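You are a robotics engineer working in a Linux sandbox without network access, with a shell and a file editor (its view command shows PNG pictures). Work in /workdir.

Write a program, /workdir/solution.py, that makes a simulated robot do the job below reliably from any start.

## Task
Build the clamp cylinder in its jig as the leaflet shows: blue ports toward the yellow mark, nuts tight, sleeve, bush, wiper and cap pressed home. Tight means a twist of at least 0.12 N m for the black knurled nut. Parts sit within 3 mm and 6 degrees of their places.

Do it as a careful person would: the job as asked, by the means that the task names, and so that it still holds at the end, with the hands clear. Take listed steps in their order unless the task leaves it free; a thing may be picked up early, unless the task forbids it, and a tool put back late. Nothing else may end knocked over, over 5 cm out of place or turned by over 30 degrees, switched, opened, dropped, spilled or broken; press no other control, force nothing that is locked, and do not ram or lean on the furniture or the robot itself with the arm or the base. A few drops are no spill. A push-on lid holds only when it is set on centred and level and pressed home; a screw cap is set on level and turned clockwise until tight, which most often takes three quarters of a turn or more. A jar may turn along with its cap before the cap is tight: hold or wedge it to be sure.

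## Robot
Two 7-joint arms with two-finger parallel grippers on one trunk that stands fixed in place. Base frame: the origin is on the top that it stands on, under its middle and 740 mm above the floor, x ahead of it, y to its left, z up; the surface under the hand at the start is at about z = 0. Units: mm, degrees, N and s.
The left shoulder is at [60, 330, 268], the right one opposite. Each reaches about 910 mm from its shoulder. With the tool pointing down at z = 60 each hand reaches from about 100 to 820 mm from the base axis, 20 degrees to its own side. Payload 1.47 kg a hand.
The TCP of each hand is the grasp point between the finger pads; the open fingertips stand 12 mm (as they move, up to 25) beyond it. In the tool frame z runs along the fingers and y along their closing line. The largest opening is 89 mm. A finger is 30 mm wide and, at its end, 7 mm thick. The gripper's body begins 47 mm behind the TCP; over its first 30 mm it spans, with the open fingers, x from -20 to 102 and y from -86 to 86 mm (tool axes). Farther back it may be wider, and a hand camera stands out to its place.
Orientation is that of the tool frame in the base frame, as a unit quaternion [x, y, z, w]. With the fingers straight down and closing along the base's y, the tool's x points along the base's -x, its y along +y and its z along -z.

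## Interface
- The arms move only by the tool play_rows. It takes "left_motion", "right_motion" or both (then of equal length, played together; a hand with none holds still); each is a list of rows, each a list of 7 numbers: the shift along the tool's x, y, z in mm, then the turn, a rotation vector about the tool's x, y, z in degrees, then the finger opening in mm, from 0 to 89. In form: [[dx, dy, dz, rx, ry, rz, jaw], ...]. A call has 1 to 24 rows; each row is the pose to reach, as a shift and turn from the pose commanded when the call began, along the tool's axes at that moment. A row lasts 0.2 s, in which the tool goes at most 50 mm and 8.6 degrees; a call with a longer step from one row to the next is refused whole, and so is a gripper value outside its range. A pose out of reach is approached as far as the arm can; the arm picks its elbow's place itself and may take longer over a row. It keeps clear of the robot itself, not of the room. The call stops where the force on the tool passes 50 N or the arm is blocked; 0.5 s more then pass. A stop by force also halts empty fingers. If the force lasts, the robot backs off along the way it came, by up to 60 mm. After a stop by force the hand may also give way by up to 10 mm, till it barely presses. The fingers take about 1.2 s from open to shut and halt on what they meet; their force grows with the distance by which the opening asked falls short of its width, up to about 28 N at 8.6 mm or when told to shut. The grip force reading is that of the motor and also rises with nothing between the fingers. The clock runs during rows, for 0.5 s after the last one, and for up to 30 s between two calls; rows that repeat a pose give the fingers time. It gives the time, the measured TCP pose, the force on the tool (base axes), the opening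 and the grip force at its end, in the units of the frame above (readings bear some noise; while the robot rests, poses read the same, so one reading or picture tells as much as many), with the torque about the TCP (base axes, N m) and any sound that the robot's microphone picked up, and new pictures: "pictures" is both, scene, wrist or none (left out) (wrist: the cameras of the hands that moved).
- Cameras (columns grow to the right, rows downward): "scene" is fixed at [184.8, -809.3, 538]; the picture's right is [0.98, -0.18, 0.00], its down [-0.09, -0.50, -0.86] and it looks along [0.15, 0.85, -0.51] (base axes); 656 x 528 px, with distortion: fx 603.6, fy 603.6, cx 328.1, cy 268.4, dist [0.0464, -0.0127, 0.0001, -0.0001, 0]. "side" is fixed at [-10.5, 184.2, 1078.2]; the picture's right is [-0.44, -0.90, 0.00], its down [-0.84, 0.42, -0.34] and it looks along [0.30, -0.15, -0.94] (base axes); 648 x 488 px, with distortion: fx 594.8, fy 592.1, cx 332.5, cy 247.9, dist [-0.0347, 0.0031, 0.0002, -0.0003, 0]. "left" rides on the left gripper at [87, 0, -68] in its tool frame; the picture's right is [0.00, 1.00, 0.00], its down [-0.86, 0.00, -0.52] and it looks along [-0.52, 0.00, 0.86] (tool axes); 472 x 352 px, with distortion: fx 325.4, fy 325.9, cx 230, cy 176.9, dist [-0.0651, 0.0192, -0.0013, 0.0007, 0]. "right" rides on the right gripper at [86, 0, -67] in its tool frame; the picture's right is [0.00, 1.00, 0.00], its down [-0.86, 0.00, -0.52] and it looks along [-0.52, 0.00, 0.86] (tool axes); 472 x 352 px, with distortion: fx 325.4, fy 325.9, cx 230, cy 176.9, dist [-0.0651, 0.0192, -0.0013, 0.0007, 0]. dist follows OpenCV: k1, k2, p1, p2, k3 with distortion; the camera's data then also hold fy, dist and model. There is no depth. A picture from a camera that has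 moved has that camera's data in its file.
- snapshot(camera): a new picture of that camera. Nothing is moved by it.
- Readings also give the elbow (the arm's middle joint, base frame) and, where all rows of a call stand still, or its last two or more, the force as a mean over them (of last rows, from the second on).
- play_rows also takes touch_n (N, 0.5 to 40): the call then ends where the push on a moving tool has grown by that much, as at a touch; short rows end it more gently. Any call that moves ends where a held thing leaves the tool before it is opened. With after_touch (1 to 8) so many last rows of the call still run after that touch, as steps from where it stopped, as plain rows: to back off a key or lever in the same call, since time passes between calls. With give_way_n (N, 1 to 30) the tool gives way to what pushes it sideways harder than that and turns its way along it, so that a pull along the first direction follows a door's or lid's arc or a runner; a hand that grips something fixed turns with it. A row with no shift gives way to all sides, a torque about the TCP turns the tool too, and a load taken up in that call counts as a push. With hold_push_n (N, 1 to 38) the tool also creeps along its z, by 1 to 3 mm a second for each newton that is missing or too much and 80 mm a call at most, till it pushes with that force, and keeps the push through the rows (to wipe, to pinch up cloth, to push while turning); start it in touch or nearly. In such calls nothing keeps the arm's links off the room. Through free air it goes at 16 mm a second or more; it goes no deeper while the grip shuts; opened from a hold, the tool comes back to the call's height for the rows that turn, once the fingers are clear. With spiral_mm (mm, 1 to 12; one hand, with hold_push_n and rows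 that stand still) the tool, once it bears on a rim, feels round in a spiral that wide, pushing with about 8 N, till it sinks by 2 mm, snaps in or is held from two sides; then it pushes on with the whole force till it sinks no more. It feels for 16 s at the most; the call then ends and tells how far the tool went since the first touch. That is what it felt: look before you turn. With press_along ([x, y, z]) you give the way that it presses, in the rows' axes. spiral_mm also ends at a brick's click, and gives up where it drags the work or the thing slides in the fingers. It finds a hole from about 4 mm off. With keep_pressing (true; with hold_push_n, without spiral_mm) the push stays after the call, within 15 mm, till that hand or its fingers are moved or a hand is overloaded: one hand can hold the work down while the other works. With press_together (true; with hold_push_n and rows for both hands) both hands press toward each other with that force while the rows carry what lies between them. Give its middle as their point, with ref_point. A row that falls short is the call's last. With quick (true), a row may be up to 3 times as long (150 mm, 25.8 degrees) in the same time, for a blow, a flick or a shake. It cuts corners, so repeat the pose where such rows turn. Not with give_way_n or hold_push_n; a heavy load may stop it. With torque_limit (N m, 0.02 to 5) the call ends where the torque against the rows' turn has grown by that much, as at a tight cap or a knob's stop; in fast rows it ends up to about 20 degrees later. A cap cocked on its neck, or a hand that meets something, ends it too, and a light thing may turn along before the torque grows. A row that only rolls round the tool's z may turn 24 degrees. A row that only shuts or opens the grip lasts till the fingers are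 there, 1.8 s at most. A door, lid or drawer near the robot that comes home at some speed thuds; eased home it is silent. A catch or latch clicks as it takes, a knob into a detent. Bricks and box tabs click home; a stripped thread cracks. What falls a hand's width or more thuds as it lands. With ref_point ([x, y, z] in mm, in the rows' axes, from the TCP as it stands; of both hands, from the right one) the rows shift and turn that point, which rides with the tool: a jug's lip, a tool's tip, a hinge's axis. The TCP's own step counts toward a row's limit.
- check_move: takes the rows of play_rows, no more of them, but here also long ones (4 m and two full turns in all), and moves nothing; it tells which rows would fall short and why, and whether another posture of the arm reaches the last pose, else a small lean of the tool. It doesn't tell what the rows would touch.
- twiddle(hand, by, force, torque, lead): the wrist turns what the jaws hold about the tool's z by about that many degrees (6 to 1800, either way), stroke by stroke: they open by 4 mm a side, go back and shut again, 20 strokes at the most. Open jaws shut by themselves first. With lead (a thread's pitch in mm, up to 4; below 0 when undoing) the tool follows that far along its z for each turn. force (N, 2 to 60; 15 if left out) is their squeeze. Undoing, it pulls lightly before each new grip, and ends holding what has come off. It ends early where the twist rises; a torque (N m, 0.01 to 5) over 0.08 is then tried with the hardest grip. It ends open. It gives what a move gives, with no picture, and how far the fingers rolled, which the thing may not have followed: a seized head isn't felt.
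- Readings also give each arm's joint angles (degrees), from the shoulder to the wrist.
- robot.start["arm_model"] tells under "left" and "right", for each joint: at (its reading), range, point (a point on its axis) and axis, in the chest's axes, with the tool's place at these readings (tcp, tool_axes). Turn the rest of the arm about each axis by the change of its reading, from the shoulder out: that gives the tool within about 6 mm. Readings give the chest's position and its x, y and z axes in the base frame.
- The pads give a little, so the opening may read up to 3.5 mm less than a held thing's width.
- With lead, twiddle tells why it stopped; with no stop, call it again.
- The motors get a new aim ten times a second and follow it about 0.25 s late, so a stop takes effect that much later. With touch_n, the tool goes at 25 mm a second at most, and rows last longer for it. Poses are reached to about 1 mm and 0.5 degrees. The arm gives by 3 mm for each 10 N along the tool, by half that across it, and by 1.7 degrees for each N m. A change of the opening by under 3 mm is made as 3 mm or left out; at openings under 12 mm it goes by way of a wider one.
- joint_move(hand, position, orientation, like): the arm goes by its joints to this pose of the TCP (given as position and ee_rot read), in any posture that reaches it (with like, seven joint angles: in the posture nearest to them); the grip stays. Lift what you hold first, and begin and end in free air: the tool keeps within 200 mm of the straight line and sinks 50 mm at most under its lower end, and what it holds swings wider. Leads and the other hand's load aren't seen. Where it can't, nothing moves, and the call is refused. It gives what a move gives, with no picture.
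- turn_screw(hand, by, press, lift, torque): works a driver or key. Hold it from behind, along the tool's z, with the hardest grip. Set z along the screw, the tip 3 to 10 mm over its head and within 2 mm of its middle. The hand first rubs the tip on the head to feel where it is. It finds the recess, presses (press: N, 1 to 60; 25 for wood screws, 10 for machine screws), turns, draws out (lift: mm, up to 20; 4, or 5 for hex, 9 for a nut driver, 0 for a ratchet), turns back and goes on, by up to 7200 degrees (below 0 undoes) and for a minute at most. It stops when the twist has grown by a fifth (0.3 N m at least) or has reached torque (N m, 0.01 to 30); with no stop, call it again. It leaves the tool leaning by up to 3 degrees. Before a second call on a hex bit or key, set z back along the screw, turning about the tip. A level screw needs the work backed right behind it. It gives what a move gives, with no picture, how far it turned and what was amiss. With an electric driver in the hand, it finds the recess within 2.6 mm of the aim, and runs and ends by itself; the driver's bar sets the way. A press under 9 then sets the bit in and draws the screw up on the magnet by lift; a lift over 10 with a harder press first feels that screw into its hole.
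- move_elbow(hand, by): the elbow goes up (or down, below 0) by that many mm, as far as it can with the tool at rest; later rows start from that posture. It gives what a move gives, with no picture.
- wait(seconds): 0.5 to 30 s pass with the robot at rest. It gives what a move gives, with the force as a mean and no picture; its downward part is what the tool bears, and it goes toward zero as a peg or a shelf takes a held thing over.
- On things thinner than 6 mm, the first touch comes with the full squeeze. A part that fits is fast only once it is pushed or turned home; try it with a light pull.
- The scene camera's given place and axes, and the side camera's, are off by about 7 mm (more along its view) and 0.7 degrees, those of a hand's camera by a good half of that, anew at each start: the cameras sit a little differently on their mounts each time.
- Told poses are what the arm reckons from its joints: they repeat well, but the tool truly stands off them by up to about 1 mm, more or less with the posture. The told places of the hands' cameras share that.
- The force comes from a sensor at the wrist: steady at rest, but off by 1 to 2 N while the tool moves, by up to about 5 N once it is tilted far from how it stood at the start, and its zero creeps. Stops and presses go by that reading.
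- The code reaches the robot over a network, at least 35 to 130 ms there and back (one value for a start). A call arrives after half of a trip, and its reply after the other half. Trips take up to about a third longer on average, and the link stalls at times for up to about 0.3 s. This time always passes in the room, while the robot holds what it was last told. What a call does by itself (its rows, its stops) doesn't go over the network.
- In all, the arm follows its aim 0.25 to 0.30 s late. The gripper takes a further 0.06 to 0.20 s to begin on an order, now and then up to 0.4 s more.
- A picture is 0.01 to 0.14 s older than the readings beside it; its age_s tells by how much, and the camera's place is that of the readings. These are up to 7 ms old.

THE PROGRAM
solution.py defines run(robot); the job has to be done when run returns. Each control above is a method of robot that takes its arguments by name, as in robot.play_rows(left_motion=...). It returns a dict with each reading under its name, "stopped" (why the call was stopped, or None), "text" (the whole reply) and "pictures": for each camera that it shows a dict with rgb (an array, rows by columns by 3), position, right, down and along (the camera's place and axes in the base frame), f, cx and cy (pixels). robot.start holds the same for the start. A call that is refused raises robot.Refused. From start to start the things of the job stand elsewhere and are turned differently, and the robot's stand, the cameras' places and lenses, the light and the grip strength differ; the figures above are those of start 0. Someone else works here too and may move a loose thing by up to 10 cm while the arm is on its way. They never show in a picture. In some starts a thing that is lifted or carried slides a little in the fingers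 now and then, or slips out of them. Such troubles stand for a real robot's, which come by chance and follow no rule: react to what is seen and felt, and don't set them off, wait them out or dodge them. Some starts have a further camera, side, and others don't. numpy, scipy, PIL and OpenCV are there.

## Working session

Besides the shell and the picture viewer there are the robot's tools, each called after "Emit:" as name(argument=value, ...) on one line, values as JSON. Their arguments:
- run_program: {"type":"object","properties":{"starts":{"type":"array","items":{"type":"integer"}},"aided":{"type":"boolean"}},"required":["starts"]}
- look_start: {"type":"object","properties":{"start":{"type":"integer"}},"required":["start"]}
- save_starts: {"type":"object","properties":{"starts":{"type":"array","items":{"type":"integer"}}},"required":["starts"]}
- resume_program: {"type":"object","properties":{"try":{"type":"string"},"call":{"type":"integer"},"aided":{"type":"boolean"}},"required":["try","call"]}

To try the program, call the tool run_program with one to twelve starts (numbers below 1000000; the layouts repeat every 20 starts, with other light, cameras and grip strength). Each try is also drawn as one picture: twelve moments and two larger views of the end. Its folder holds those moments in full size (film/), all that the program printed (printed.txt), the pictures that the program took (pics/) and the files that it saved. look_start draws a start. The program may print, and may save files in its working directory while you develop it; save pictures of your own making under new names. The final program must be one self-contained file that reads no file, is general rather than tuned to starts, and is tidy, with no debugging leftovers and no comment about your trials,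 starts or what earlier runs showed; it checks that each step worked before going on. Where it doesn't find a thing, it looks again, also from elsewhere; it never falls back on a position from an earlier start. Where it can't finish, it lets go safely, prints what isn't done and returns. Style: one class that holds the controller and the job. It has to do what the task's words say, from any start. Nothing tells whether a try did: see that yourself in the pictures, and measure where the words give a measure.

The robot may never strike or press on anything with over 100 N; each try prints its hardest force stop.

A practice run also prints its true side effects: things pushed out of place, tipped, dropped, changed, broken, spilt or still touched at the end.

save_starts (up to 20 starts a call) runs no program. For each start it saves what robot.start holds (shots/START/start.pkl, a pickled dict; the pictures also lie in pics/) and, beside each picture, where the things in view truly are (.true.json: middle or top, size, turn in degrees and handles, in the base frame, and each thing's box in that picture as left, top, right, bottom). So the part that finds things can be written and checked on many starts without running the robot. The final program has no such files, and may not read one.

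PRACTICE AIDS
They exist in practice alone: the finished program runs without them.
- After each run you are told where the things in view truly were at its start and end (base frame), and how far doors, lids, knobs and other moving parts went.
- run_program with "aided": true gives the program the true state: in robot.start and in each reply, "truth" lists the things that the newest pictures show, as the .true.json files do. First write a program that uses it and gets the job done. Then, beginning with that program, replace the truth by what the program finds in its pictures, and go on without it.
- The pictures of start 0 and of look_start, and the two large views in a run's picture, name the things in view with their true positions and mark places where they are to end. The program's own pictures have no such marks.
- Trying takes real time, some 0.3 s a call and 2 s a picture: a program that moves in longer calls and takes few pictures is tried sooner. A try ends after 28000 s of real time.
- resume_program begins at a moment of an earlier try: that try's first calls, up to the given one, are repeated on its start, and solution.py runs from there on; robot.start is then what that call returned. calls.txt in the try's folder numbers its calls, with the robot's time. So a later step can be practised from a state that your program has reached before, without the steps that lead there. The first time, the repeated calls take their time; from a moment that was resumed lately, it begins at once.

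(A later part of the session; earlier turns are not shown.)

```bash
cd /workdir; cat src/40_jig.py src/45_parts.py
```

```text
# ---------------------------------------------------------------- the jig

def jig_bodies():
    """Convex pieces of the jig round its middle, the label toward -x, each with its contrast."""
    bodies = [(box((-75, 60), (-70, 70), (0, JIG_TOP)), DARKER),
              (box((-70.5, -48.5), (-35, 35), (JIG_TOP, JIG_TOP + 0.2)), (0.4, 0.6, 0))]
    profile = ((29.6, JIG_TOP), (40, JIG_TOP), (40, 22), (31.5, 22), (29.6, 17))
    for quarter in range(4):
        for side in (-18.1, 18.1):
            block = np.array([[x, side + y, z] for x, z in profile for y in (-6.6, 6.6)])
            bodies.append((block @ turn_z(90 * quarter).T, (0, 0.6, 0.4)))
    return bodies


def jig_likeness(view, middle, yaw):
    """The share of the jig's colour pattern that a view shows at this place."""
    blocks = np.array([body[body[:, 2] == 22].mean(0) for body, _ in jig_bodies()[2:]])
    plate = np.vstack([box((-60, -25, 0, 25), (-60, 60), [JIG_TOP]), box([52], (-30, 0, 30), [JIG_TOP]),
                       box((-12, 0, 12), (-12, 0, 12), [JIG_TOP])])
    label = box((-67.5, -51.5), (-30, -15, 0, 15, 30), [JIG_TOP])
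    shares = []
    for points, colour in ((blocks, "cream"), (plate, "maroon"), (label, "yellow")):
        pixels = project(view, points @ turn_z(yaw).T + at_height(middle, 0))
        shares.append(np.mean(likeness(sample(view.image, pixels), colour) * in_picture(view, pixels)))
    return 0.3 * shares[0] + 0.5 * shares[1] + 0.2 * shares[2]


def spot_jig(view):
    """(likeness, middle, yaw) of the best match of the jig in a view, found from its label."""
    best = (0.0, None, None)
    yellow = cv2.morphologyEx(likeness(view.image, "yellow"), cv2.MORPH_CLOSE, np.ones((3, 3), np.uint8))
    for pixels in blobs(yellow > 0.5, 25):
        points = back_project(view, pixels, JIG_TOP)[:, :2]
        centre, size, angle = cv2.minAreaRect(points.astype(np.float32))
        if not (45 < max(size) < 90 and 12 < min(size) < 40 and np.hypot(*centre) < 1000):
            continue
        across = angle + (90 if size[0] > size[1] else 0)
        for yaw in across + np.array([-4, 0, 4, 176, 180, 184]):
            middle = at_height(centre, 0) + 59.5 * heading(yaw)
            best = max(best, (jig_likeness(view, middle, yaw), middle, wrap(yaw)), key=lambda b: b[0])
    return best


def jig_edges(view, jig):
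    """The jig's edges in one view, found round its rough place; None where it hardly shows."""
    tops = np.vstack([box((32.5, 39), (side - 5, side, side + 5), [22]) @ turn_z(90 * quarter).T
                      for quarter in range(4) for side in (-18.1, 18.1)])
    middles = jig.middle + box(np.arange(-20, 21, 2), np.arange(-20, 21, 2), [0])
    guesses = []
    for yaw in jig.yaw + np.arange(-6, 7, 2):
        green = sample(view.image, project(view, middles[:, None] + tops @ turn_z(yaw).T))[..., 1].mean(1)
        guesses.append((green.max(), middles[green.argmax()], yaw))
    _, middle, yaw = max(guesses, key=lambda guess: guess[0])
    if jig_likeness(view, middle, yaw) < 0.6:
        return None
    found = fit([view], jig_bodies(), middle, turn_z(yaw), (3, 3, 8, 1, 1, 2), (5, 3, 2), 12)
    if found.match < 0.45:
        return None
    return match_edges(view, placed(jig_bodies(), found.position, found.axes), 2, 12)


def calibrate(views, jig):
    """A hand camera's mounting error and the jig's place, from the edges of the jig and the fingers."""
    hand_views = [in_tool_frame(view) for view in views[:6]]
    sightings = [(view, jig_edges(view, jig)) for view in views]
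    jig_views = [view for view, edges in sightings if edges]
    if len(jig_views) < 2:
        raise Unfinished("the jig could not be measured")
    fingers, pieces = finger_bodies(views[0].opening), jig_bodies()
    guess = np.r_[np.zeros(6), jig.middle[:2], jig.yaw, np.zeros(3 * len(jig_views))]
    spread = np.r_[5, 5, 8, 1.5, 1.5, 1.5, 20, 20, 20, np.full(3 * len(jig_views), 0.5)]

    def arrange(x):
        for view in hand_views + jig_views:
            remount(view, x)
        for view, stray in zip(jig_views, x[9:].reshape(-1, 3)):
            view.origin = view.origin + stray
        bodies = placed(pieces, at_height(x[6:8], 0), turn_z(x[8]))
        return [(view, bodies) for view in jig_views] + [(view, fingers) for view in hand_views]

    def errors(x, matches, scale):
        edges = [soften(edge_errors(view, bodies, match), scale) * 12 / math.sqrt(len(match.first) + 20)
                 for (view, bodies), match in zip(arrange(x), matches)]
        return np.concatenate(edges + [(x - guess) / spread])

    jig_matches = [edges for _, edges in sightings if edges]
    x = least_squares(errors, guess, args=(jig_matches, 10.0), max_nfev=8).x
    for reach in (16, 8, 4, 2, 2):
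        arrange(x)
        matches = [match_edges(view, fingers, reach, 20, ignore_fingers=False) for view in hand_views]
        x = least_squares(errors, x, args=(jig_matches + matches, max(0.4, reach / 6)), max_nfev=8).x
    for view in views:
        remount(view, x)
    return x[:6], at_height(x[6:8], 0), x[8]


# ---------------------------------------------------------------- what the things look like
#
# A kind of thing has its origin in its middle and its z along its axis, upward as it is built in.
#   solids:  upright prisms (x, y, half width, rounding, low, high) that hold it
#   upright: (convex corners, contrast) of the outlines that it shows while it stands upright
#   tipped:  the same for any other way to lie
#   pattern: (colour, height, area, weight) layers that it shows from above, for each way to lie

def annulus(inner, outer):
    return lambda x, y: (np.hypot(x, y) >= inner) & (np.hypot(x, y) <= outer)


def border(half_x, half_y, inner, outer, x0=0.0):
    """The band between two distances from a rectangle's edge; negative ones lie inside it."""
    def area(x, y):
        out = np.maximum(np.abs(x - x0) - half_x, np.abs(y) - half_y)
        return (out >= inner) & (out <= outer)
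    return area


def at_tie_rods(x, y):
    return np.hypot(np.abs(x) - 22, np.abs(y) - 22) < 3


def square(z, half=29.0, chamfer=3.0):
    return np.vstack([box((-half, half), (chamfer - half, half - chamfer), [z]),
                      box((chamfer - half, half - chamfer), (-half, half), [z])])


def make_kind(height, solids, upright, tipped, patterns, count=1, period=0, on_bar=False):
    def centred(shapes):
        return [(corners - UP * height / 2, contrast) for corners, contrast in shapes]
    return Record(height=height, radius=max(half + rounding for _, _, half, rounding, _, _ in solids),
                  solids=solids, upright=centred(upright), tipped=centred(tipped), patterns=patterns,
                  count=count, period=period, on_bar=on_bar)


def ring_kind(colour, contrast, radius, bore, profile, count=1):
    height = profile[-1][1]
    pattern = [(colour, height + 6, annulus(bore + 0.5, radius - 0.5), 1),
               (colour, height + 6, annulus(radius + 3, radius + 7), -1),
               (colour, height + 6, annulus(0, max(bore - 3, 2)), -0.4)]
    body = [(turned(*profile), contrast)]
    return make_kind(height, [(0, 0, 0, radius, 0, height)], body, body, {"upright": pattern}, count, on_bar=True)


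def plug_kind(colour, contrast, profile, bore, count=1):
    radius, height = max(r for r, _ in profile), profile[-1][1]
    pattern = [(colour, 0.7 * height, annulus(bore, radius), 1),
               (colour, 0.7 * height, annulus(radius + 6, radius + 10), -1)]
    body, hole = [(turned(*profile), contrast)], [(circle(bore, height), DARKER)] if bore else []
    return make_kind(height, [(0, 0, 0, radius, 0, height)], body + hole, body, {"either": pattern}, count)


TIE_RODS = np.array([[22.0, 22, 0], [-22, -22, 0], [22, -22, 0], [-22, 22, 0]])
PARTS = {
    "end cover": make_kind(
        117, [(0, 0, 26, 3, 0, 20), (0, 0, 0, 20, 20, 29)] + [(x, y, 0, 3, 20, 117) for x, y, _ in TIE_RODS],
        [(square(20), GREYER), (circle(20, 28), None), (circle(8.7, 28), DARKER)]
        + [(circle(2.2, 117, 12) + at, GREYER) for at in TIE_RODS], [],
        {"upright": [("grey", 20, border(29, 29, -8, -2), 0.5), ("grey", 28, annulus(10, 19), 0.5),
                     ("grey", 20, border(29, 29, 4, 10), -0.8), ("shadow", 27, at_tie_rods, -0.5)]}, period=90),
    "rod cover": make_kind(
        27, [(0, 0, 26, 3, 0, 27)],
        [(square(27), GREYER), (circle(9.2, 27), DARKER)]
        + [(circle(3.7, 27, 16) + at, DARKER) for at in TIE_RODS], [],
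        {"upright": [("grey", 27, border(29, 29, -16, -2), 0.8), ("grey", 27, border(29, 29, 4, 10), -0.8),
                     ("shadow", 27, at_tie_rods, 0.4)]}, period=90),
    "barrel": make_kind(
        56, [(0, 0, 0, 23.5, 0, 56)], [(circle(23.5, 56), GREYER), (circle(20.8, 56), DARKER)], [],
        {"upright": [("grey", 56, annulus(20.5, 23.5), 1.2), ("grey", 56, annulus(27, 31), -0.6),
                     ("grey", 56, annulus(0, 17), -0.6)]}),
    "blue seal": ring_kind("blue", (-0.7, 0, 0.7), 19.5, 10.5, [(19, 0), (19.4, 3), (19, 6)]),
    "white ring": ring_kind("white", (0, 0.3, 0.7), 19.5, 10.5, [(19.4, 6)]),
    "gasket": ring_kind("dark", DARKER, 26, 20.5, [(25.8, 0), (26, 2), (25.8, 4)], count=2),
    "piston plate": ring_kind("dark", DARKER, 19, 6.5, [(18.6, 0), (18.6, 6)]),
    "wiper": ring_kind("green", (-0.6, 1, -0.4), 11.5, 6, [(9, 0), (11.4, 4.5), (11.4, 6.5), (10, 8)]),
    "piston rod": make_kind(
        127, [(0, 0, 0, 19.5, 12, 17), (0, 0, 0, 10, 0, 29), (0, 0, 0, 6, 29, 127)],
        [(circle(18.8, 17), GREYER), (circle(4.2, 127), GREYER)],
        [(turned((19, 13), (19, 17)), None), (turned((5, 116), (5, 126), (4, 127)), None),
         (turned((6, 35), (6, 113)), None)],
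        {"upright": [("grey", 17, annulus(12, 18.5), 0.7), ("grey", 127, annulus(0, 4), 0.5),
                     ("grey", 17, annulus(23, 28), -0.7), ("grey", 127, annulus(11, 16), -0.3)],
         "lying": [("grey", 17, border(50, 3, -9, 0, 10), 0.8), ("grey", 17, border(3, 14, -9, 0, -47), 0.4),
                   ("grey", 17, border(56, 6, 4, 10, 7), -0.8)]}),
    "bush": plug_kind("bronze", (0.8, -0.8, -0.2), [(9, 0), (13, 12), (13, 23)], 6.5),
    "cap": plug_kind("red", (0.5, -1, 0.3), [(7.8, 0), (7.8, 17), (6.8, 18)], 0),
    "sleeve": plug_kind("brass", (0.1, 0.2, -1), [(9.7, 0), (10.1, 1), (10.1, 13), (9.7, 14)], 6.8),
    "nut": plug_kind("dark", DARKER, [(7.2, 0), (7.8, 0.7), (7.8, 19.3), (7.2, 20)], 0, count=4),
}

# The trays: half sizes, the socket (x, y, radius), and the bars and pegs (x, y, half x, half y, top).
BAR_TOP = 26.0
TRAYS = (((85, 135), (42.5, 95, 8.5),
          [(x, y, 6, half, BAR_TOP) for x, y, half in
           ((-42.5, 95, 22), (-42.5, 5, 28), (42.5, 5, 28), (-42.5, -87, 22), (42.5, -87, 22))]),
         ((105, 65), (-25, 30, 10),
          [(25, 30, 6, 15, BAR_TOP)] + [(x, -30, 2.5, 2.5, 30) for x in (-75, -25, 25, 75)]))
LEAFLET = np.vstack([box((-6, 150), (-228, 228), [0]), box((115, 150), (-228, 228), [280])])


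# ---------------------------------------------------------------- solids

def prism(middle, yaw, half_x, half_y, rounding, low, high):
    """An upright solid over a rounded rectangle, as a row of numbers."""
    return [middle[0], middle[1], yaw, half_x, half_y, rounding, low, high]


def solids_of(part):
    """The prisms that hold a part as it lies."""
    kind, found = PARTS[part.name], []
    for x, y, half, rounding, low, high in kind.solids:
        ends = part.position + (np.array([[x, y, low], [x, y, high]]) - UP * kind.height / 2) @ part.axes.T
        if abs(part.axes[2, 2]) > 0.8:
            found.append(prism(ends.mean(0), bearing(part.axes[:, 0]), half, half, rounding, *sorted(ends[:, 2])))
        else:
            found.append(prism(ends.mean(0), bearing(part.axes[:, 2]), apart(*ends) / 2, half + rounding, 0,
                               ends[:, 2].min() - rounding, ends[:, 2].max() + rounding))
    return found


def distances(points, solids):
    """How far each point lies outside each prism as seen from above; negative within."""
    x, y, yaw, half_x, half_y, rounding = np.array(solids, np.float32).reshape(-1, 8).T[:6]
    cos, sin = np.cos(np.radians(yaw)), np.sin(np.radians(yaw))
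    dx, dy = points[..., :1].astype(np.float32) - x, points[..., 1:2].astype(np.float32) - y
    out_x, out_y = np.abs(dx * cos + dy * sin) - half_x, np.abs(dy * cos - dx * sin) - half_y
    return (np.hypot(np.maximum(out_x, 0), np.maximum(out_y, 0)) + np.minimum(np.maximum(out_x, out_y), 0)
            - rounding)


def ground_under(points, floors):
    return np.max((distances(points, floors) < 0) * np.array(floors)[:, 7], axis=-1)


def hide(views, corners):
    """Marks what a convex body covers in the views as of no further use."""
    for view in views:
        if np.any((corners - view.origin) @ view.axes[2] > 20):
            cv2.fillConvexPoly(view.blocked, cv2.convexHull(project(view, corners).round().astype(np.int32)), 255)


def hide_solids(views, solids, margin=2.0):
    for x, y, yaw, half_x, half_y, rounding, low, high in solids:
        corners = box((-half_x, half_x), (-half_y, half_y), (low, high)) @ turn_z(yaw).T + [x, y, 0]
        hide(views, (corners[:, None] + circle(rounding + margin, 0, 16)).reshape(-1, 3))


def copies(views):
    """The same views, with masks of their own."""
    return [Record(**{**vars(view), "blocked": view.blocked.copy()}) for view in views]


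# ---------------------------------------------------------------- finding things

class Plan:
    """Several views laid over one another, as seen from above at some height over the ground."""

    def __init__(self, views, low, high, cell, floors=None):
        self.views, self.cell = views, cell
        self.size = 4 * np.ceil((np.array(high) - low) / (4 * cell)).astype(int)
        self.points = box(*(start + cell * np.arange(n) for start, n in zip(low, self.size)), [0])
        self.points = self.points.reshape(*self.size, 3)
        self.shades, self.layers = {}, {}
        if floors:
            self.points[..., 2] = ground_under(self.points, floors)

    def layer(self, colour, z):
        """How much of a colour each cell shows at that height; 0 where no view covers it."""
        if (colour, z) not in self.layers:
            coarse = cv2.resize(self.points, None, fx=0.25, fy=0.25) + UP * z
            total = np.zeros((*self.size, 2), np.float32)
            for k, view in enumerate(self.views):
                pixels = project(view, coarse)
                rows, columns = np.nonzero(in_picture(view, pixels, 0))
                if len(rows) == 0:
                    continue
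                if (colour, k) not in self.shades:
                    self.shades[colour, k] = likeness(cv2.GaussianBlur(view.image, (3, 3), 0.6), colour)
                cells = np.s_[rows.min():rows.max() + 1, columns.min():columns.max() + 1]
                weight = (unit(view.origin - coarse[cells])[..., 2] ** 3 * 300 / (view.origin[2] - z)) ** 2
                pixels, weight = (cv2.resize(a.astype(np.float32), None, fx=4, fy=4) for a in (pixels[cells], weight))
                free = (view.blocked == 0).astype(np.float32)
                seen = cv2.remap(cv2.merge([self.shades[colour, k] * free, free]), pixels, None, cv2.INTER_LINEAR)
                total[tuple(slice(4 * c.start, 4 * c.stop) for c in cells)] += seen * weight[..., None]
            self.layers[colour, z] = total[..., 0] / np.maximum(total[..., 1], 1e-3)
        return self.layers[colour, z]

    def scores(self, pattern, yaw, reach):
        """How well a pattern, which spreads that far, fits at each cell."""
        steps = self.cell * np.arange(-math.ceil(reach / self.cell), math.ceil(reach / self.cell) + 1)
        fine = (steps[:, None] + self.cell * np.array([-0.25, 0.25])).ravel()
        along = heading(yaw)
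        x, y = along[0] * fine[:, None] + along[1] * fine, along[0] * fine - along[1] * fine[:, None]
        kernels = {}
        for colour, z, area, weight in pattern:
            kernel = area(x, y).reshape(len(steps), 2, len(steps), 2).mean((1, 3), np.float32)
            kernels[colour, z] = kernels.get((colour, z), 0) + kernel * weight / kernel.sum()
        return sum(cv2.filter2D(self.layer(*key), -1, kernel, borderType=cv2.BORDER_CONSTANT)
                   for key, kernel in kernels.items())

    def peaks(self, pattern, yaws, reach, count, least):
        """(score, point on the ground, yaw) of the places that fit a pattern best."""
        best, best_yaw = np.zeros((2, *self.size), np.float32)
        for yaw in yaws:
            scores = self.scores(pattern, yaw, reach)
            best_yaw[scores > best] = yaw
            best = np.maximum(best, scores)
        found = []
        while len(found) < count and best.max() > least:
            row, column = np.unravel_index(best.argmax(), best.shape)
            found.append((best[row, column], self.points[row, column], float(best_yaw[row, column])))
            cv2.circle(best, (int(column), int(row)), round(0.6 * reach / self.cell), 0, -1)
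        return found


def best_views(views, point, count=3):
    """The nearest views in which the point shows."""
    def shows(view):
        pixels = project(view, point + circle(8, 0, 6))
        return np.mean(in_picture(view, pixels, 6) & (sample(view.blocked, pixels) == 0)) > 0.6
    return sorted(filter(shows, views), key=lambda view: np.linalg.norm(view.origin - point))[:count]


def find_furniture(views, jig):
    """The fixed things: floors to lie on, solids to keep off, spots that look like parts, the leaflet."""
    plan = Plan(views, (-100, -900), (1000, 900), 7.0)
    floors = [prism((0, 0), 0, 5000, 5000, 0, 0, 0),
              prism(jig.middle - 7.5 * heading(jig.yaw), jig.yaw, 67.5, 70, 0, 0, JIG_TOP)]
    screws = box((-45, 45), (-55, 55), [0]) @ turn_z(jig.yaw).T + jig.middle
    spots = [prism(screw, 0, 0, 0, 5.5, JIG_TOP, JIG_TOP + 6) for screw in screws]
    solids = spots + [prism(jig.middle + turn_z(jig.yaw + 90 * quarter) @ [34.8, side, 0], jig.yaw + 90 * quarter,
                            5.2, 6.6, 0, JIG_TOP, 22) for quarter in range(4) for side in (-18.1, 18.1)]
    for (half_x, half_y), (x, y, radius), stands in TRAYS:
        pattern = [("grey", TRAY_TOP, border(half_x, half_y, -22, -2), 1),
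                   ("grey", TRAY_TOP, border(half_x, half_y, 4, 22), -1)]
        for _, middle, yaw in plan.peaks(pattern, range(0, 180, 5), math.hypot(half_x, half_y) + 30, 1, 0.65):
            edge = [(box((-half_x, half_x), (-half_y, half_y), [TRAY_TOP]), GREYER)]
            tray = fit(views, edge, middle, turn_z(yaw), (5, 5, 0, 0, 0, 3), (9, 4, 2))
            socket = [(circle(radius, TRAY_TOP) + [x, y, 0], DARKER)]
            axes = max((tray.axes, turn_z(180) @ tray.axes), key=lambda axes: fit(
                views, socket, tray.position, axes, (1, 1, 0, 0, 0, 0), (3,)).match)
            floors.append(prism(tray.position, bearing(axes[:, 0]), half_x, half_y, 0, 0, TRAY_TOP))
            spots.append(prism(tray.position + axes @ [x, y, 0], 0, 0, 0, radius, TRAY_TOP, TRAY_TOP))
            solids += [prism(tray.position + axes @ [*stand[:2], 0], bearing(axes[:, 0]), *stand[2:4], 0,
                             TRAY_TOP, stand[4]) for stand in stands]
    pattern = [("wood", 0, border(8, 205, -99, 0, -14), 0.4), ("grey", 0, border(10, 205, -99, 0, 14), 0.6),
               ("wood", 0, border(10, 205, -99, 0, 14), -0.6),
               ("wood", 0, lambda x, y: (np.abs(x - 14) < 10) & (np.abs(np.abs(y) - 240) < 25), 0.2)]
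    leaflets = []
    for _, foot, yaw in plan.peaks(pattern, jig.yaw + np.arange(-45, 46, 3), 270, 1, 0.6):
        leaflets.append(LEAFLET @ turn_z(yaw).T + foot)
        solids += [prism(foot + (front + 137) / 2 * heading(yaw), yaw, (137 - front) / 2, 216, 0, 0, 2 * front + 44)
                   for front in range(-6, 120, 15)]
    label = prism(jig.middle - 59.5 * heading(jig.yaw), jig.yaw, 11, 35, 0, JIG_TOP, JIG_TOP)
    return Record(floors=floors, solids=solids, spots=spots, leaflets=leaflets, label=label)


def lying(yaw, dip=0.0):
    """The axes of a part that lies with its top toward yaw, that much below the level."""
    return turn_z(yaw) @ Rotation.from_euler("y", 90 + dip, degrees=True).as_matrix()


def fit_part(views, name, position, axes, spread, reaches=(5, 3, 2)):
    kind = PARTS[name]
    found = fit(views, kind.upright if axes[2, 2] > 0.8 else kind.tipped, position, axes, spread, reaches)
    found.name = name
    return found


def settle(views, name, way, foot, yaw):
    """The part that best explains a peak of its pattern, from the ways in which it can lie there."""
    kind = PARTS[name]
    if kind.on_bar and foot[2] == TRAY_TOP:
        foot = at_height(foot, BAR_TOP)
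    upright = (foot + UP * kind.height / 2, turn_z(yaw), (3, 3, 4, 0, 0, 6 * bool(kind.period)))
    if way == "upright":
        guesses = [upright]
    elif way == "lying":
        guesses = [(foot + UP * 13, lying(yaw, 7), (5, 5, 1, 1, 1, 5))]
    else:
        guesses = [upright] + [(foot + UP * kind.radius, lying(turn), (3, 3, 4, 4, 4, 25))
                               for turn in range(0, 360 if name == "bush" else 180, 45)]
    near = best_views(views, at_height(foot, foot[2] + min(kind.height, 20)))
    fits = [fit_part(near, name, *guess) for guess in guesses if near]
    return max(fits, key=lambda f: f.match + 0.05 * (f.tilt < 1), default=None)


def find_parts(views, wanted, furniture, known, low=(-60, -900), high=(950, 900)):
    """Looks for so many parts of each name, leaving out what the known solids cover."""
    views = copies(views)
    hide_solids(views, furniture.spots + known)
    for leaflet in furniture.leaflets:
        hide(views, leaflet)
    plan = Plan(views, low, high, 2.0, furniture.floors)
    parts, missing = [], dict(wanted)
    # The holes of the other parts look like nuts, so the nuts come last.
    for names in ([name for name in wanted if name != "nut"], [name for name in wanted if name == "nut"]):
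        candidates = []
        for name in filter(wanted.get, names):
            kind = PARTS[name]
            for way, pattern in kind.patterns.items():
                yaws = range(0, 360 if way == "lying" else kind.period or 1, 6)
                reach = 76 if way == "lying" else 1.4 * kind.radius + 12
                for score, foot, yaw in plan.peaks(pattern, yaws, reach, wanted[name] + 2, 0.3):
                    part = settle(views, name, way, foot, yaw)
                    if part:
                        on_label = name == "sleeve" and distances(foot, [furniture.label])[0] < 3
                        part.quality = part.match + 0.5 * score - 0.27 * on_label
                        candidates.append(part)
        for part in sorted(candidates, key=lambda part: -part.quality):
            taken = [solid for other in parts for solid in solids_of(other)]
            if part.quality > 0.7 and missing[part.name] and np.all(distances(part.position, taken) > 2):
                parts.append(part)
                missing[part.name] -= 1
                hide_solids(views, solids_of(part))
        plan.layers.clear()
    return parts


def refit(views, part, floors):
    """A known part's pose from close views. One that lies flat keeps to its ground."""
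    kind, up = PARTS[part.name], part.axes[2, 2]
    position, axes = part.position, part.axes
    ground = float(ground_under(position, floors))
    if abs(up) > 0.8:
        ground = BAR_TOP if kind.on_bar and position[2] - kind.height / 2 > (TRAY_TOP + BAR_TOP) / 2 else ground
        flat, turns = ground + kind.height / 2, (0, 0, 5 * bool(kind.period))
        axes = Rotation.align_vectors(np.sign(up) * UP, axes[:, 2])[0].as_matrix() @ axes
    else:
        flat, turns = ground + (13 if part.name == "piston rod" else kind.radius), (3, 3, 10)
    is_flat = abs(position[2] - flat) < 4
    found = fit_part(views, part.name, at_height(position, flat) if is_flat else position, axes,
                     (3, 3, 0.7 if is_flat else 3, *turns), (8, 4, 2))
    return found


def marked_face(part, axes):
    """The middle and normal of the face with a cover's port, or with the cap's opening, given its axes."""
    kind = PARTS[part.name]
    if kind.period:
        height = 10 if part.name == "end cover" else 18
        return part.position + axes @ [kind.radius, 0, height - kind.height / 2], axes[:, 0]
    return part.position - axes[:, 2] * kind.height / 2, -axes[:, 2]


def shows_mark(views, part, axes):
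    """Whether the part has its port or opening where these axes put it; None if no view shows that face."""
    middle, normal = marked_face(part, axes)
    if part.name == "cap":
        colours = face_colours(views, middle, normal, 2.5, 0.55)
        side = face_colours(views, part.position + UP * 6, UP, 4, 0.3) if abs(normal[2]) < 0.8 else colours
        if colours is None or side is None:
            return None
        return bool(np.median(colours[:, 0]) < min(85, 0.6 * np.median(side[:, 0]) if side is not colours else 85))
    colours = face_colours(views, middle, normal, 5, 0.25)
    if colours is None:
        return None
    red, blue, _ = tones(colours)
    return bool(np.percentile(blue - red, 80) > -0.17)


def face_colours(views, middle, normal, radius, least):
    """The colours round a face's middle in the view that shows it largest, in pixels a mm, if one does."""
    across = unit(np.cross(normal, UP if abs(normal[2]) < 0.8 else heading(0)))
    steps = np.linspace(-radius, radius, 5)
    points = middle + box(steps, steps, [0]) @ np.array([across, np.cross(normal, across), normal])
    colours = None
    for view in views:
        pixels, ray = project(view, points), view.origin - middle
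        size = view.focal[0] * (ray @ normal) / (ray @ ray)
        if size > least and np.all(in_picture(view, pixels) & (sample(view.blocked, pixels) == 0)):
            least, colours = size, sample(view.image, pixels)
    return colours
```

```bash
cd /workdir; cat src/50_planning.py
```

```text
# ---------------------------------------------------------------- planning grips
#
# The hand always comes down and goes up vertically, so only its lowest pose has to be clear.

ROOMY = 6.0  # more clearance than this is of no further use
TIGHT = 1.5  # the least clearance to work with

# How each part is held: the height of the pads' middle on it, its width there,
# how far the fingertips may reach beyond, and the opening that is asked for.
GRIPS = {
    "end cover": (95, 68, 14, 58),
    "gasket": (2, 52, 7.5, 36),
    "piston rod": (97, 12, 12, 0),
    "blue seal": (3, 39, 5.5, 31),
    "white ring": (3, 39, 5.5, 30),
    "piston plate": (3, 38, 5.5, 29),
    "sleeve": (7, 20, 5, 11),
    "barrel": (51, 47, 5, 38),
    "rod cover": (19, 58, 6.5, 49),
    "nut": (10, 16, 6.5, 7),
    "bush": (18, 26, 4, 17),
    "wiper": (5, 23, 3.5, 14),
    "cap": (10, 16, 5, 7),
}


def shell(xs, ys, zs, gap):
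    """Points on the faces of a box."""
    steps = [np.linspace(low, high, math.ceil(abs(high - low) / gap) + 1) for low, high in (xs, ys, zs)]
    points = box(*steps)
    return points[np.any((points == points.min(0)) | (points == points.max(0)), axis=1)]


GRIPPER_BODY = np.vstack([shell((-24, 32), (-56, 56), (-75, -45), 9), shell((-36, 36), (-56, 56), (-150, -75), 12),
                          shell((-61, -36), (-40, 40), (-126, -79), 12), shell((36, 70), (-19, 19), (-120, -76), 9),
                          shell((70, 115), (-19, 19), (-115, -63), 9),
                          *(circle(50, z, 20) for z in range(-165, -290, -20))])


def gripper_points(opening):
    """Points on the outside of the hand, in the tool frame."""
    pad, tip = opening / 2, finger_reach(opening)
    knuckle = 55 + 34 * opening / OPEN
    finger = [shell((-15, 15), (pad, pad + 8.2), (tip - 24, tip), 5),
              shell((-15, 15), (pad + 1.8, pad + 8.2), (tip - 60, tip - 24), 6),
              shell((-9, 9), (pad + 8.2, pad + 14.3), (tip - 36, tip - 12), 6.2)]
    for share in np.linspace(0, 1, 7):
        outer = pad + 16 + share * (knuckle - pad - 16)
        finger.append(box(np.linspace(-17, 17, 5), np.linspace(pad + 8, outer, 4), [(tip - 36) * (1 - share) - 48 * share]))
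    finger = np.vstack(finger + [shell((-17, 17), (50, knuckle), (-90, -48), 11)])
    return np.vstack([finger, finger * [1, -1, 1], GRIPPER_BODY])


def clearance(points, positions, frames, solids, most=ROOMY):
    """How far the points stay off the solids in each pose; a gap above a solid counts threefold."""
    result = np.full(len(positions), most, np.float32)
    cloud = points.astype(np.float32) @ frames.transpose(0, 2, 1).astype(np.float32)
    cloud = (cloud + positions[:, None].astype(np.float32)).reshape(-1, 3)
    owner = np.repeat(np.arange(len(positions)), len(points))
    near = distances(positions, solids).min(0) < np.linalg.norm(points, axis=1).max() + most
    for solid in sorted(np.array(solids)[near].tolist(), key=lambda solid: -solid[7]):
        low = cloud[:, 2] < solid[7] + most / 3
        if not low.all():
            cloud, owner = cloud[low], owner[low]
        gaps = np.maximum(distances(cloud, [solid])[:, 0], 3 * (cloud[:, 2] - solid[7]))
        np.minimum.at(result, owner[gaps < most], gaps[gaps < most])
    return result


def crowding(gaps):
    """The cost of working with so little clearance."""
    return np.where(gaps < TIGHT, np.inf, ((ROOMY - gaps) / 3) ** 2)


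def closing_lines(part, spare):
    """(camera yaw, width) of the ways to close on a part; with `spare`, also rough ones askew."""
    width, kind = GRIPS[part.name][1], PARTS[part.name]
    if abs(part.axes[2, 2]) < 0.8:
        turns = range(0, 360, 10 if spare and kind.height < 30 else 180)
        return [(bearing(part.axes[:, 2]) + turn, round(np.abs(heading(turn)) @ [width, kind.height, 0]))
                for turn in turns]
    first = bearing(part.axes[:, 0]) + 45 * (part.name == "end cover")
    return [(first + turn, width) for turn in range(0, 360, kind.period or 15)]


def grip_point(part):
    return part.position + part.axes[:, 2] * (GRIPS[part.name][0] - PARTS[part.name].height / 2)


def grasp_pose(part, grasp):
    """The tool's pose that takes the part, as it lies, with that grasp."""
    axes = tool_axes(grasp.yaw, grasp.lean)
    return grip_point(part) - axes @ [grasp.aside, 0, finger_reach(grasp.closed) - grasp.depth], axes


def list_grasps(part, floors, solids, spare=False):
    """All ways to take a part that keep the hand clear of the solids, the best first."""
    point, (_, usual, deepest, squeeze) = grip_point(part), GRIPS[part.name]
    height = point[2] - ground_under(point, floors)
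    flat = height < 5  # the fingertips have to go right down to the ground
    asides = (0, 6, -6, 10, -10) + (13, -13) * spare
    grasps = []
    for yaw, width in closing_lines(part, spare):
        closed = squeeze if part.name == "gasket" else width
        for lean, aside in itertools.product([0] if flat else (0, 15, -15, 30, -30, -40, 50), asides):
            rise, fall = math.sin(math.radians(lean)), math.cos(math.radians(lean))
            most = min(deepest, (height - 2 - 15 * abs(rise) - aside * rise) / fall)
            cost = abs(lean) / 30 + (aside / 9) ** 2 + (width - usual) / 3
            grasps += [Record(yaw=yaw, lean=lean, aside=aside, depth=depth, width=width, closed=closed, flat=flat,
                              opening=width + 2 * gap, cost=cost + (deepest - depth) / deepest)
                       for depth in {most, min(most, 3.5)} if flat or depth >= 2.5 for gap in (6, 3)]
    for grasp in grasps:
        grasp.position, grasp.axes = grasp_pose(part, grasp)
    for opening, closed in {(grasp.opening, grasp.closed) for grasp in grasps}:
        group = [grasp for grasp in grasps if (grasp.opening, grasp.closed) == (opening, closed)]
        poses = np.array([g.position for g in group]), np.array([g.axes for g in group])
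        gaps = np.minimum(clearance(gripper_points(opening), *poses, solids + solids_of(part)),
                          clearance(gripper_points(closed)[:-len(GRIPPER_BODY)], *poses, solids))
        for grasp, cost in zip(group, crowding(gaps)):
            grasp.cost += cost
    return sorted((grasp for grasp in grasps if np.isfinite(grasp.cost)), key=lambda grasp: grasp.cost)


def held_as(part, position, axes, width):
    """A part as the tool at that pose holds it: in the tool frame."""
    return Record(name=part.name, position=axes.T @ (part.position - position), axes=axes.T @ part.axes,
                  width=width, either_end=part.either_end)


def held_bodies(held):
    """The outlines of a part in the fingers, which squeeze a gasket oval."""
    kind = PARTS[held.name]
    stretch = np.diag([1.1, (held.width + 2) / 52, 1]) if held.name == "gasket" else np.eye(3)
    return [(corners @ held.axes.T @ stretch @ held.axes, contrast) for corners, contrast in kind.tipped or kind.upright]


def frames_for(held, direction, yaws):
    """Tool frames that point the held part's axis upward (1), downward (-1) or level (0).

    The closing line stays level, across each of the yaws.
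    """
    axis = held.axes[:, 2]
    if abs(axis[1]) > (0.2 if direction else 0.95):
        leans = [] if direction else [0, 15, -15]
    else:
        upright = math.degrees(math.atan2(axis[0], -axis[2]))
        leans = [wrap(upright + turn) for turn in {1: [0], -1: [180], 0: [90, -90]}[direction]]
    return [tool_axes(yaw, lean) for lean in leans if abs(lean) < 105 for yaw in yaws]


def squared(axes, held, seat):
    """The tool axes nearest to the given ones that hold the part square to its seat."""
    if PARTS[held.name].period:
        return seat.axes @ held.axes.T
    return Rotation.align_vectors(UP, axes @ held.axes[:, 2])[0].as_matrix() @ axes


def list_releases(held, frames, middle, solids, drops):
    """Ways to let go of the held part over a place, each as low as the hand stays clear, the best first."""
    if not frames:
        return []
    frames = np.array(frames)
    positions = middle - frames @ held.position
    opening = max(held.width, GRIPS[held.name][1]) + 7
    points = np.vstack([gripper_points(opening), gripper_points(held.width)[:-len(GRIPPER_BODY)]])
    costs = np.array([crowding(clearance(points, positions + UP * drop, frames, solids)) + drop / 6 for drop in drops])
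    costs += 1.5 * np.maximum(-frames[:, 2, 0] - 0.5, 0)  # the camera had better not hang low
    releases = [Record(position=position + UP * drops[k], axes=axes, drop=drops[k], cost=cost[k], opening=opening)
                for position, axes, cost, k in zip(positions, frames, costs.T, costs.argmin(0))]
    return sorted((release for release in releases if np.isfinite(release.cost)), key=lambda r: r.cost)


HAND_CORNERS = np.vstack([box((-15, 15), (-50, 50), [20]), box((-20, 20), (-85, 85), (-40, -90)),
                          box((-60, 115), (-20, 20), (-65, -120)), box((-36, 36), (-55, 55), [-150])])


def postures_for(arm, positions, frames, seeds=None):
    """Joint angles for each pose, their cost (inf where the robot is in its own way) and the joints' places."""
    angles, costs, joints = inverse_kinematics(arm, positions, frames, seeds)
    hand = HAND_CORNERS @ frames.transpose(0, 2, 1) + positions[:, None]
    wrist = np.concatenate([joints[:, 5:], joints[:, 6:] - 97 * frames[:, None, :, 2]], 1)
    columns = arm.point[0, :2], arm.point[0, :2] * [1, -1]
    for points, column, least in ((hand, columns[0], 72), (hand, columns[1], 135), (wrist, columns[1], 205)):
        spare = np.linalg.norm(points[..., :2] - column, axis=2).min(1) - least
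        costs = np.where(spare < 0, np.inf, costs + np.maximum(30 - spare, 0) / 15)
    stretch = np.linalg.norm(joints[:, 5] - joints[:, 1], axis=1)
    return angles, costs + np.maximum(stretch - 580, 0) / 40 + np.maximum(-30 - angles[:, 5], 0) / 15, joints


def reach_costs(arm, stations, solids):
    """How hard it is for an arm to work at each station and a little above it, and its postures there."""
    positions, frames = np.array([s.position for s in stations]), np.array([s.axes for s in stations])
    angles, costs, joints = postures_for(arm, positions, frames)
    costs = np.maximum(costs, postures_for(arm, positions + UP * 70, frames, angles)[1])
    links = np.concatenate([joints[:, 3:-1] + share * np.diff(joints[:, 3:], axis=1) for share in (0, 0.3, 0.6)], 1)
    gaps = np.maximum(distances(links, solids), links[..., 2:] - np.array(solids)[:, 7]).min((1, 2))
    return np.where(gaps < 62, np.inf, costs), angles


# ---------------------------------------------------------------- the leaflet's steps

def make_step(name, foot, entry, fall=0, slack=4.5, pressed=False):
    """A part's foot comes to rest at `foot` and first meets the work at `entry`.

    It may slide down the last `fall` mm by itself, where the hand can't follow.
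    """
    return Record(name=name, foot=foot, entry=entry, drops=tuple(range(0, fall + 1, 2)), slack=slack, pressed=pressed)


NUT_CAUGHT = 128.0  # the middle of a nut that rests on the start of its thread
STEPS = [
    make_step("end cover", 10, 22),
    make_step("gasket", 30, 127, 50),
    make_step("piston rod", 27, 127),
    make_step("blue seal", 44, 154, 56),
    make_step("white ring", 50, 154, 56),
    make_step("piston plate", 56, 154, 56),
    make_step("sleeve", 62.5, 154, 56, pressed=True),
    make_step("barrel", 34, 154, 16),
    make_step("gasket", 90, 154, 16),
    make_step("rod cover", 85, 154),
    *[Record(**{**vars(make_step("nut", 112, 127, slack=8)), "drops": (2,)})] * 4,
    make_step("bush", 100, 154, 30, pressed=True),
    make_step("wiper", 123, 154, 16, pressed=True),
    make_step("cap", 141, 154, 4, slack=6, pressed=True),
]

# Where to try next when a part is held up: toward the camera, and along the closing line.
FEELS = ((1.3, 0), (-1.3, 0), (0, 1.2), (0, -1.2), (2.6, 0), (-2.6, 0), (1.4, 1.4), (-1.4, -1.4), (1.4, -1.4),
         (-1.4, 1.4), (0, 2.4), (0, -2.4), (3.8, 0), (-3.8, 0))
```

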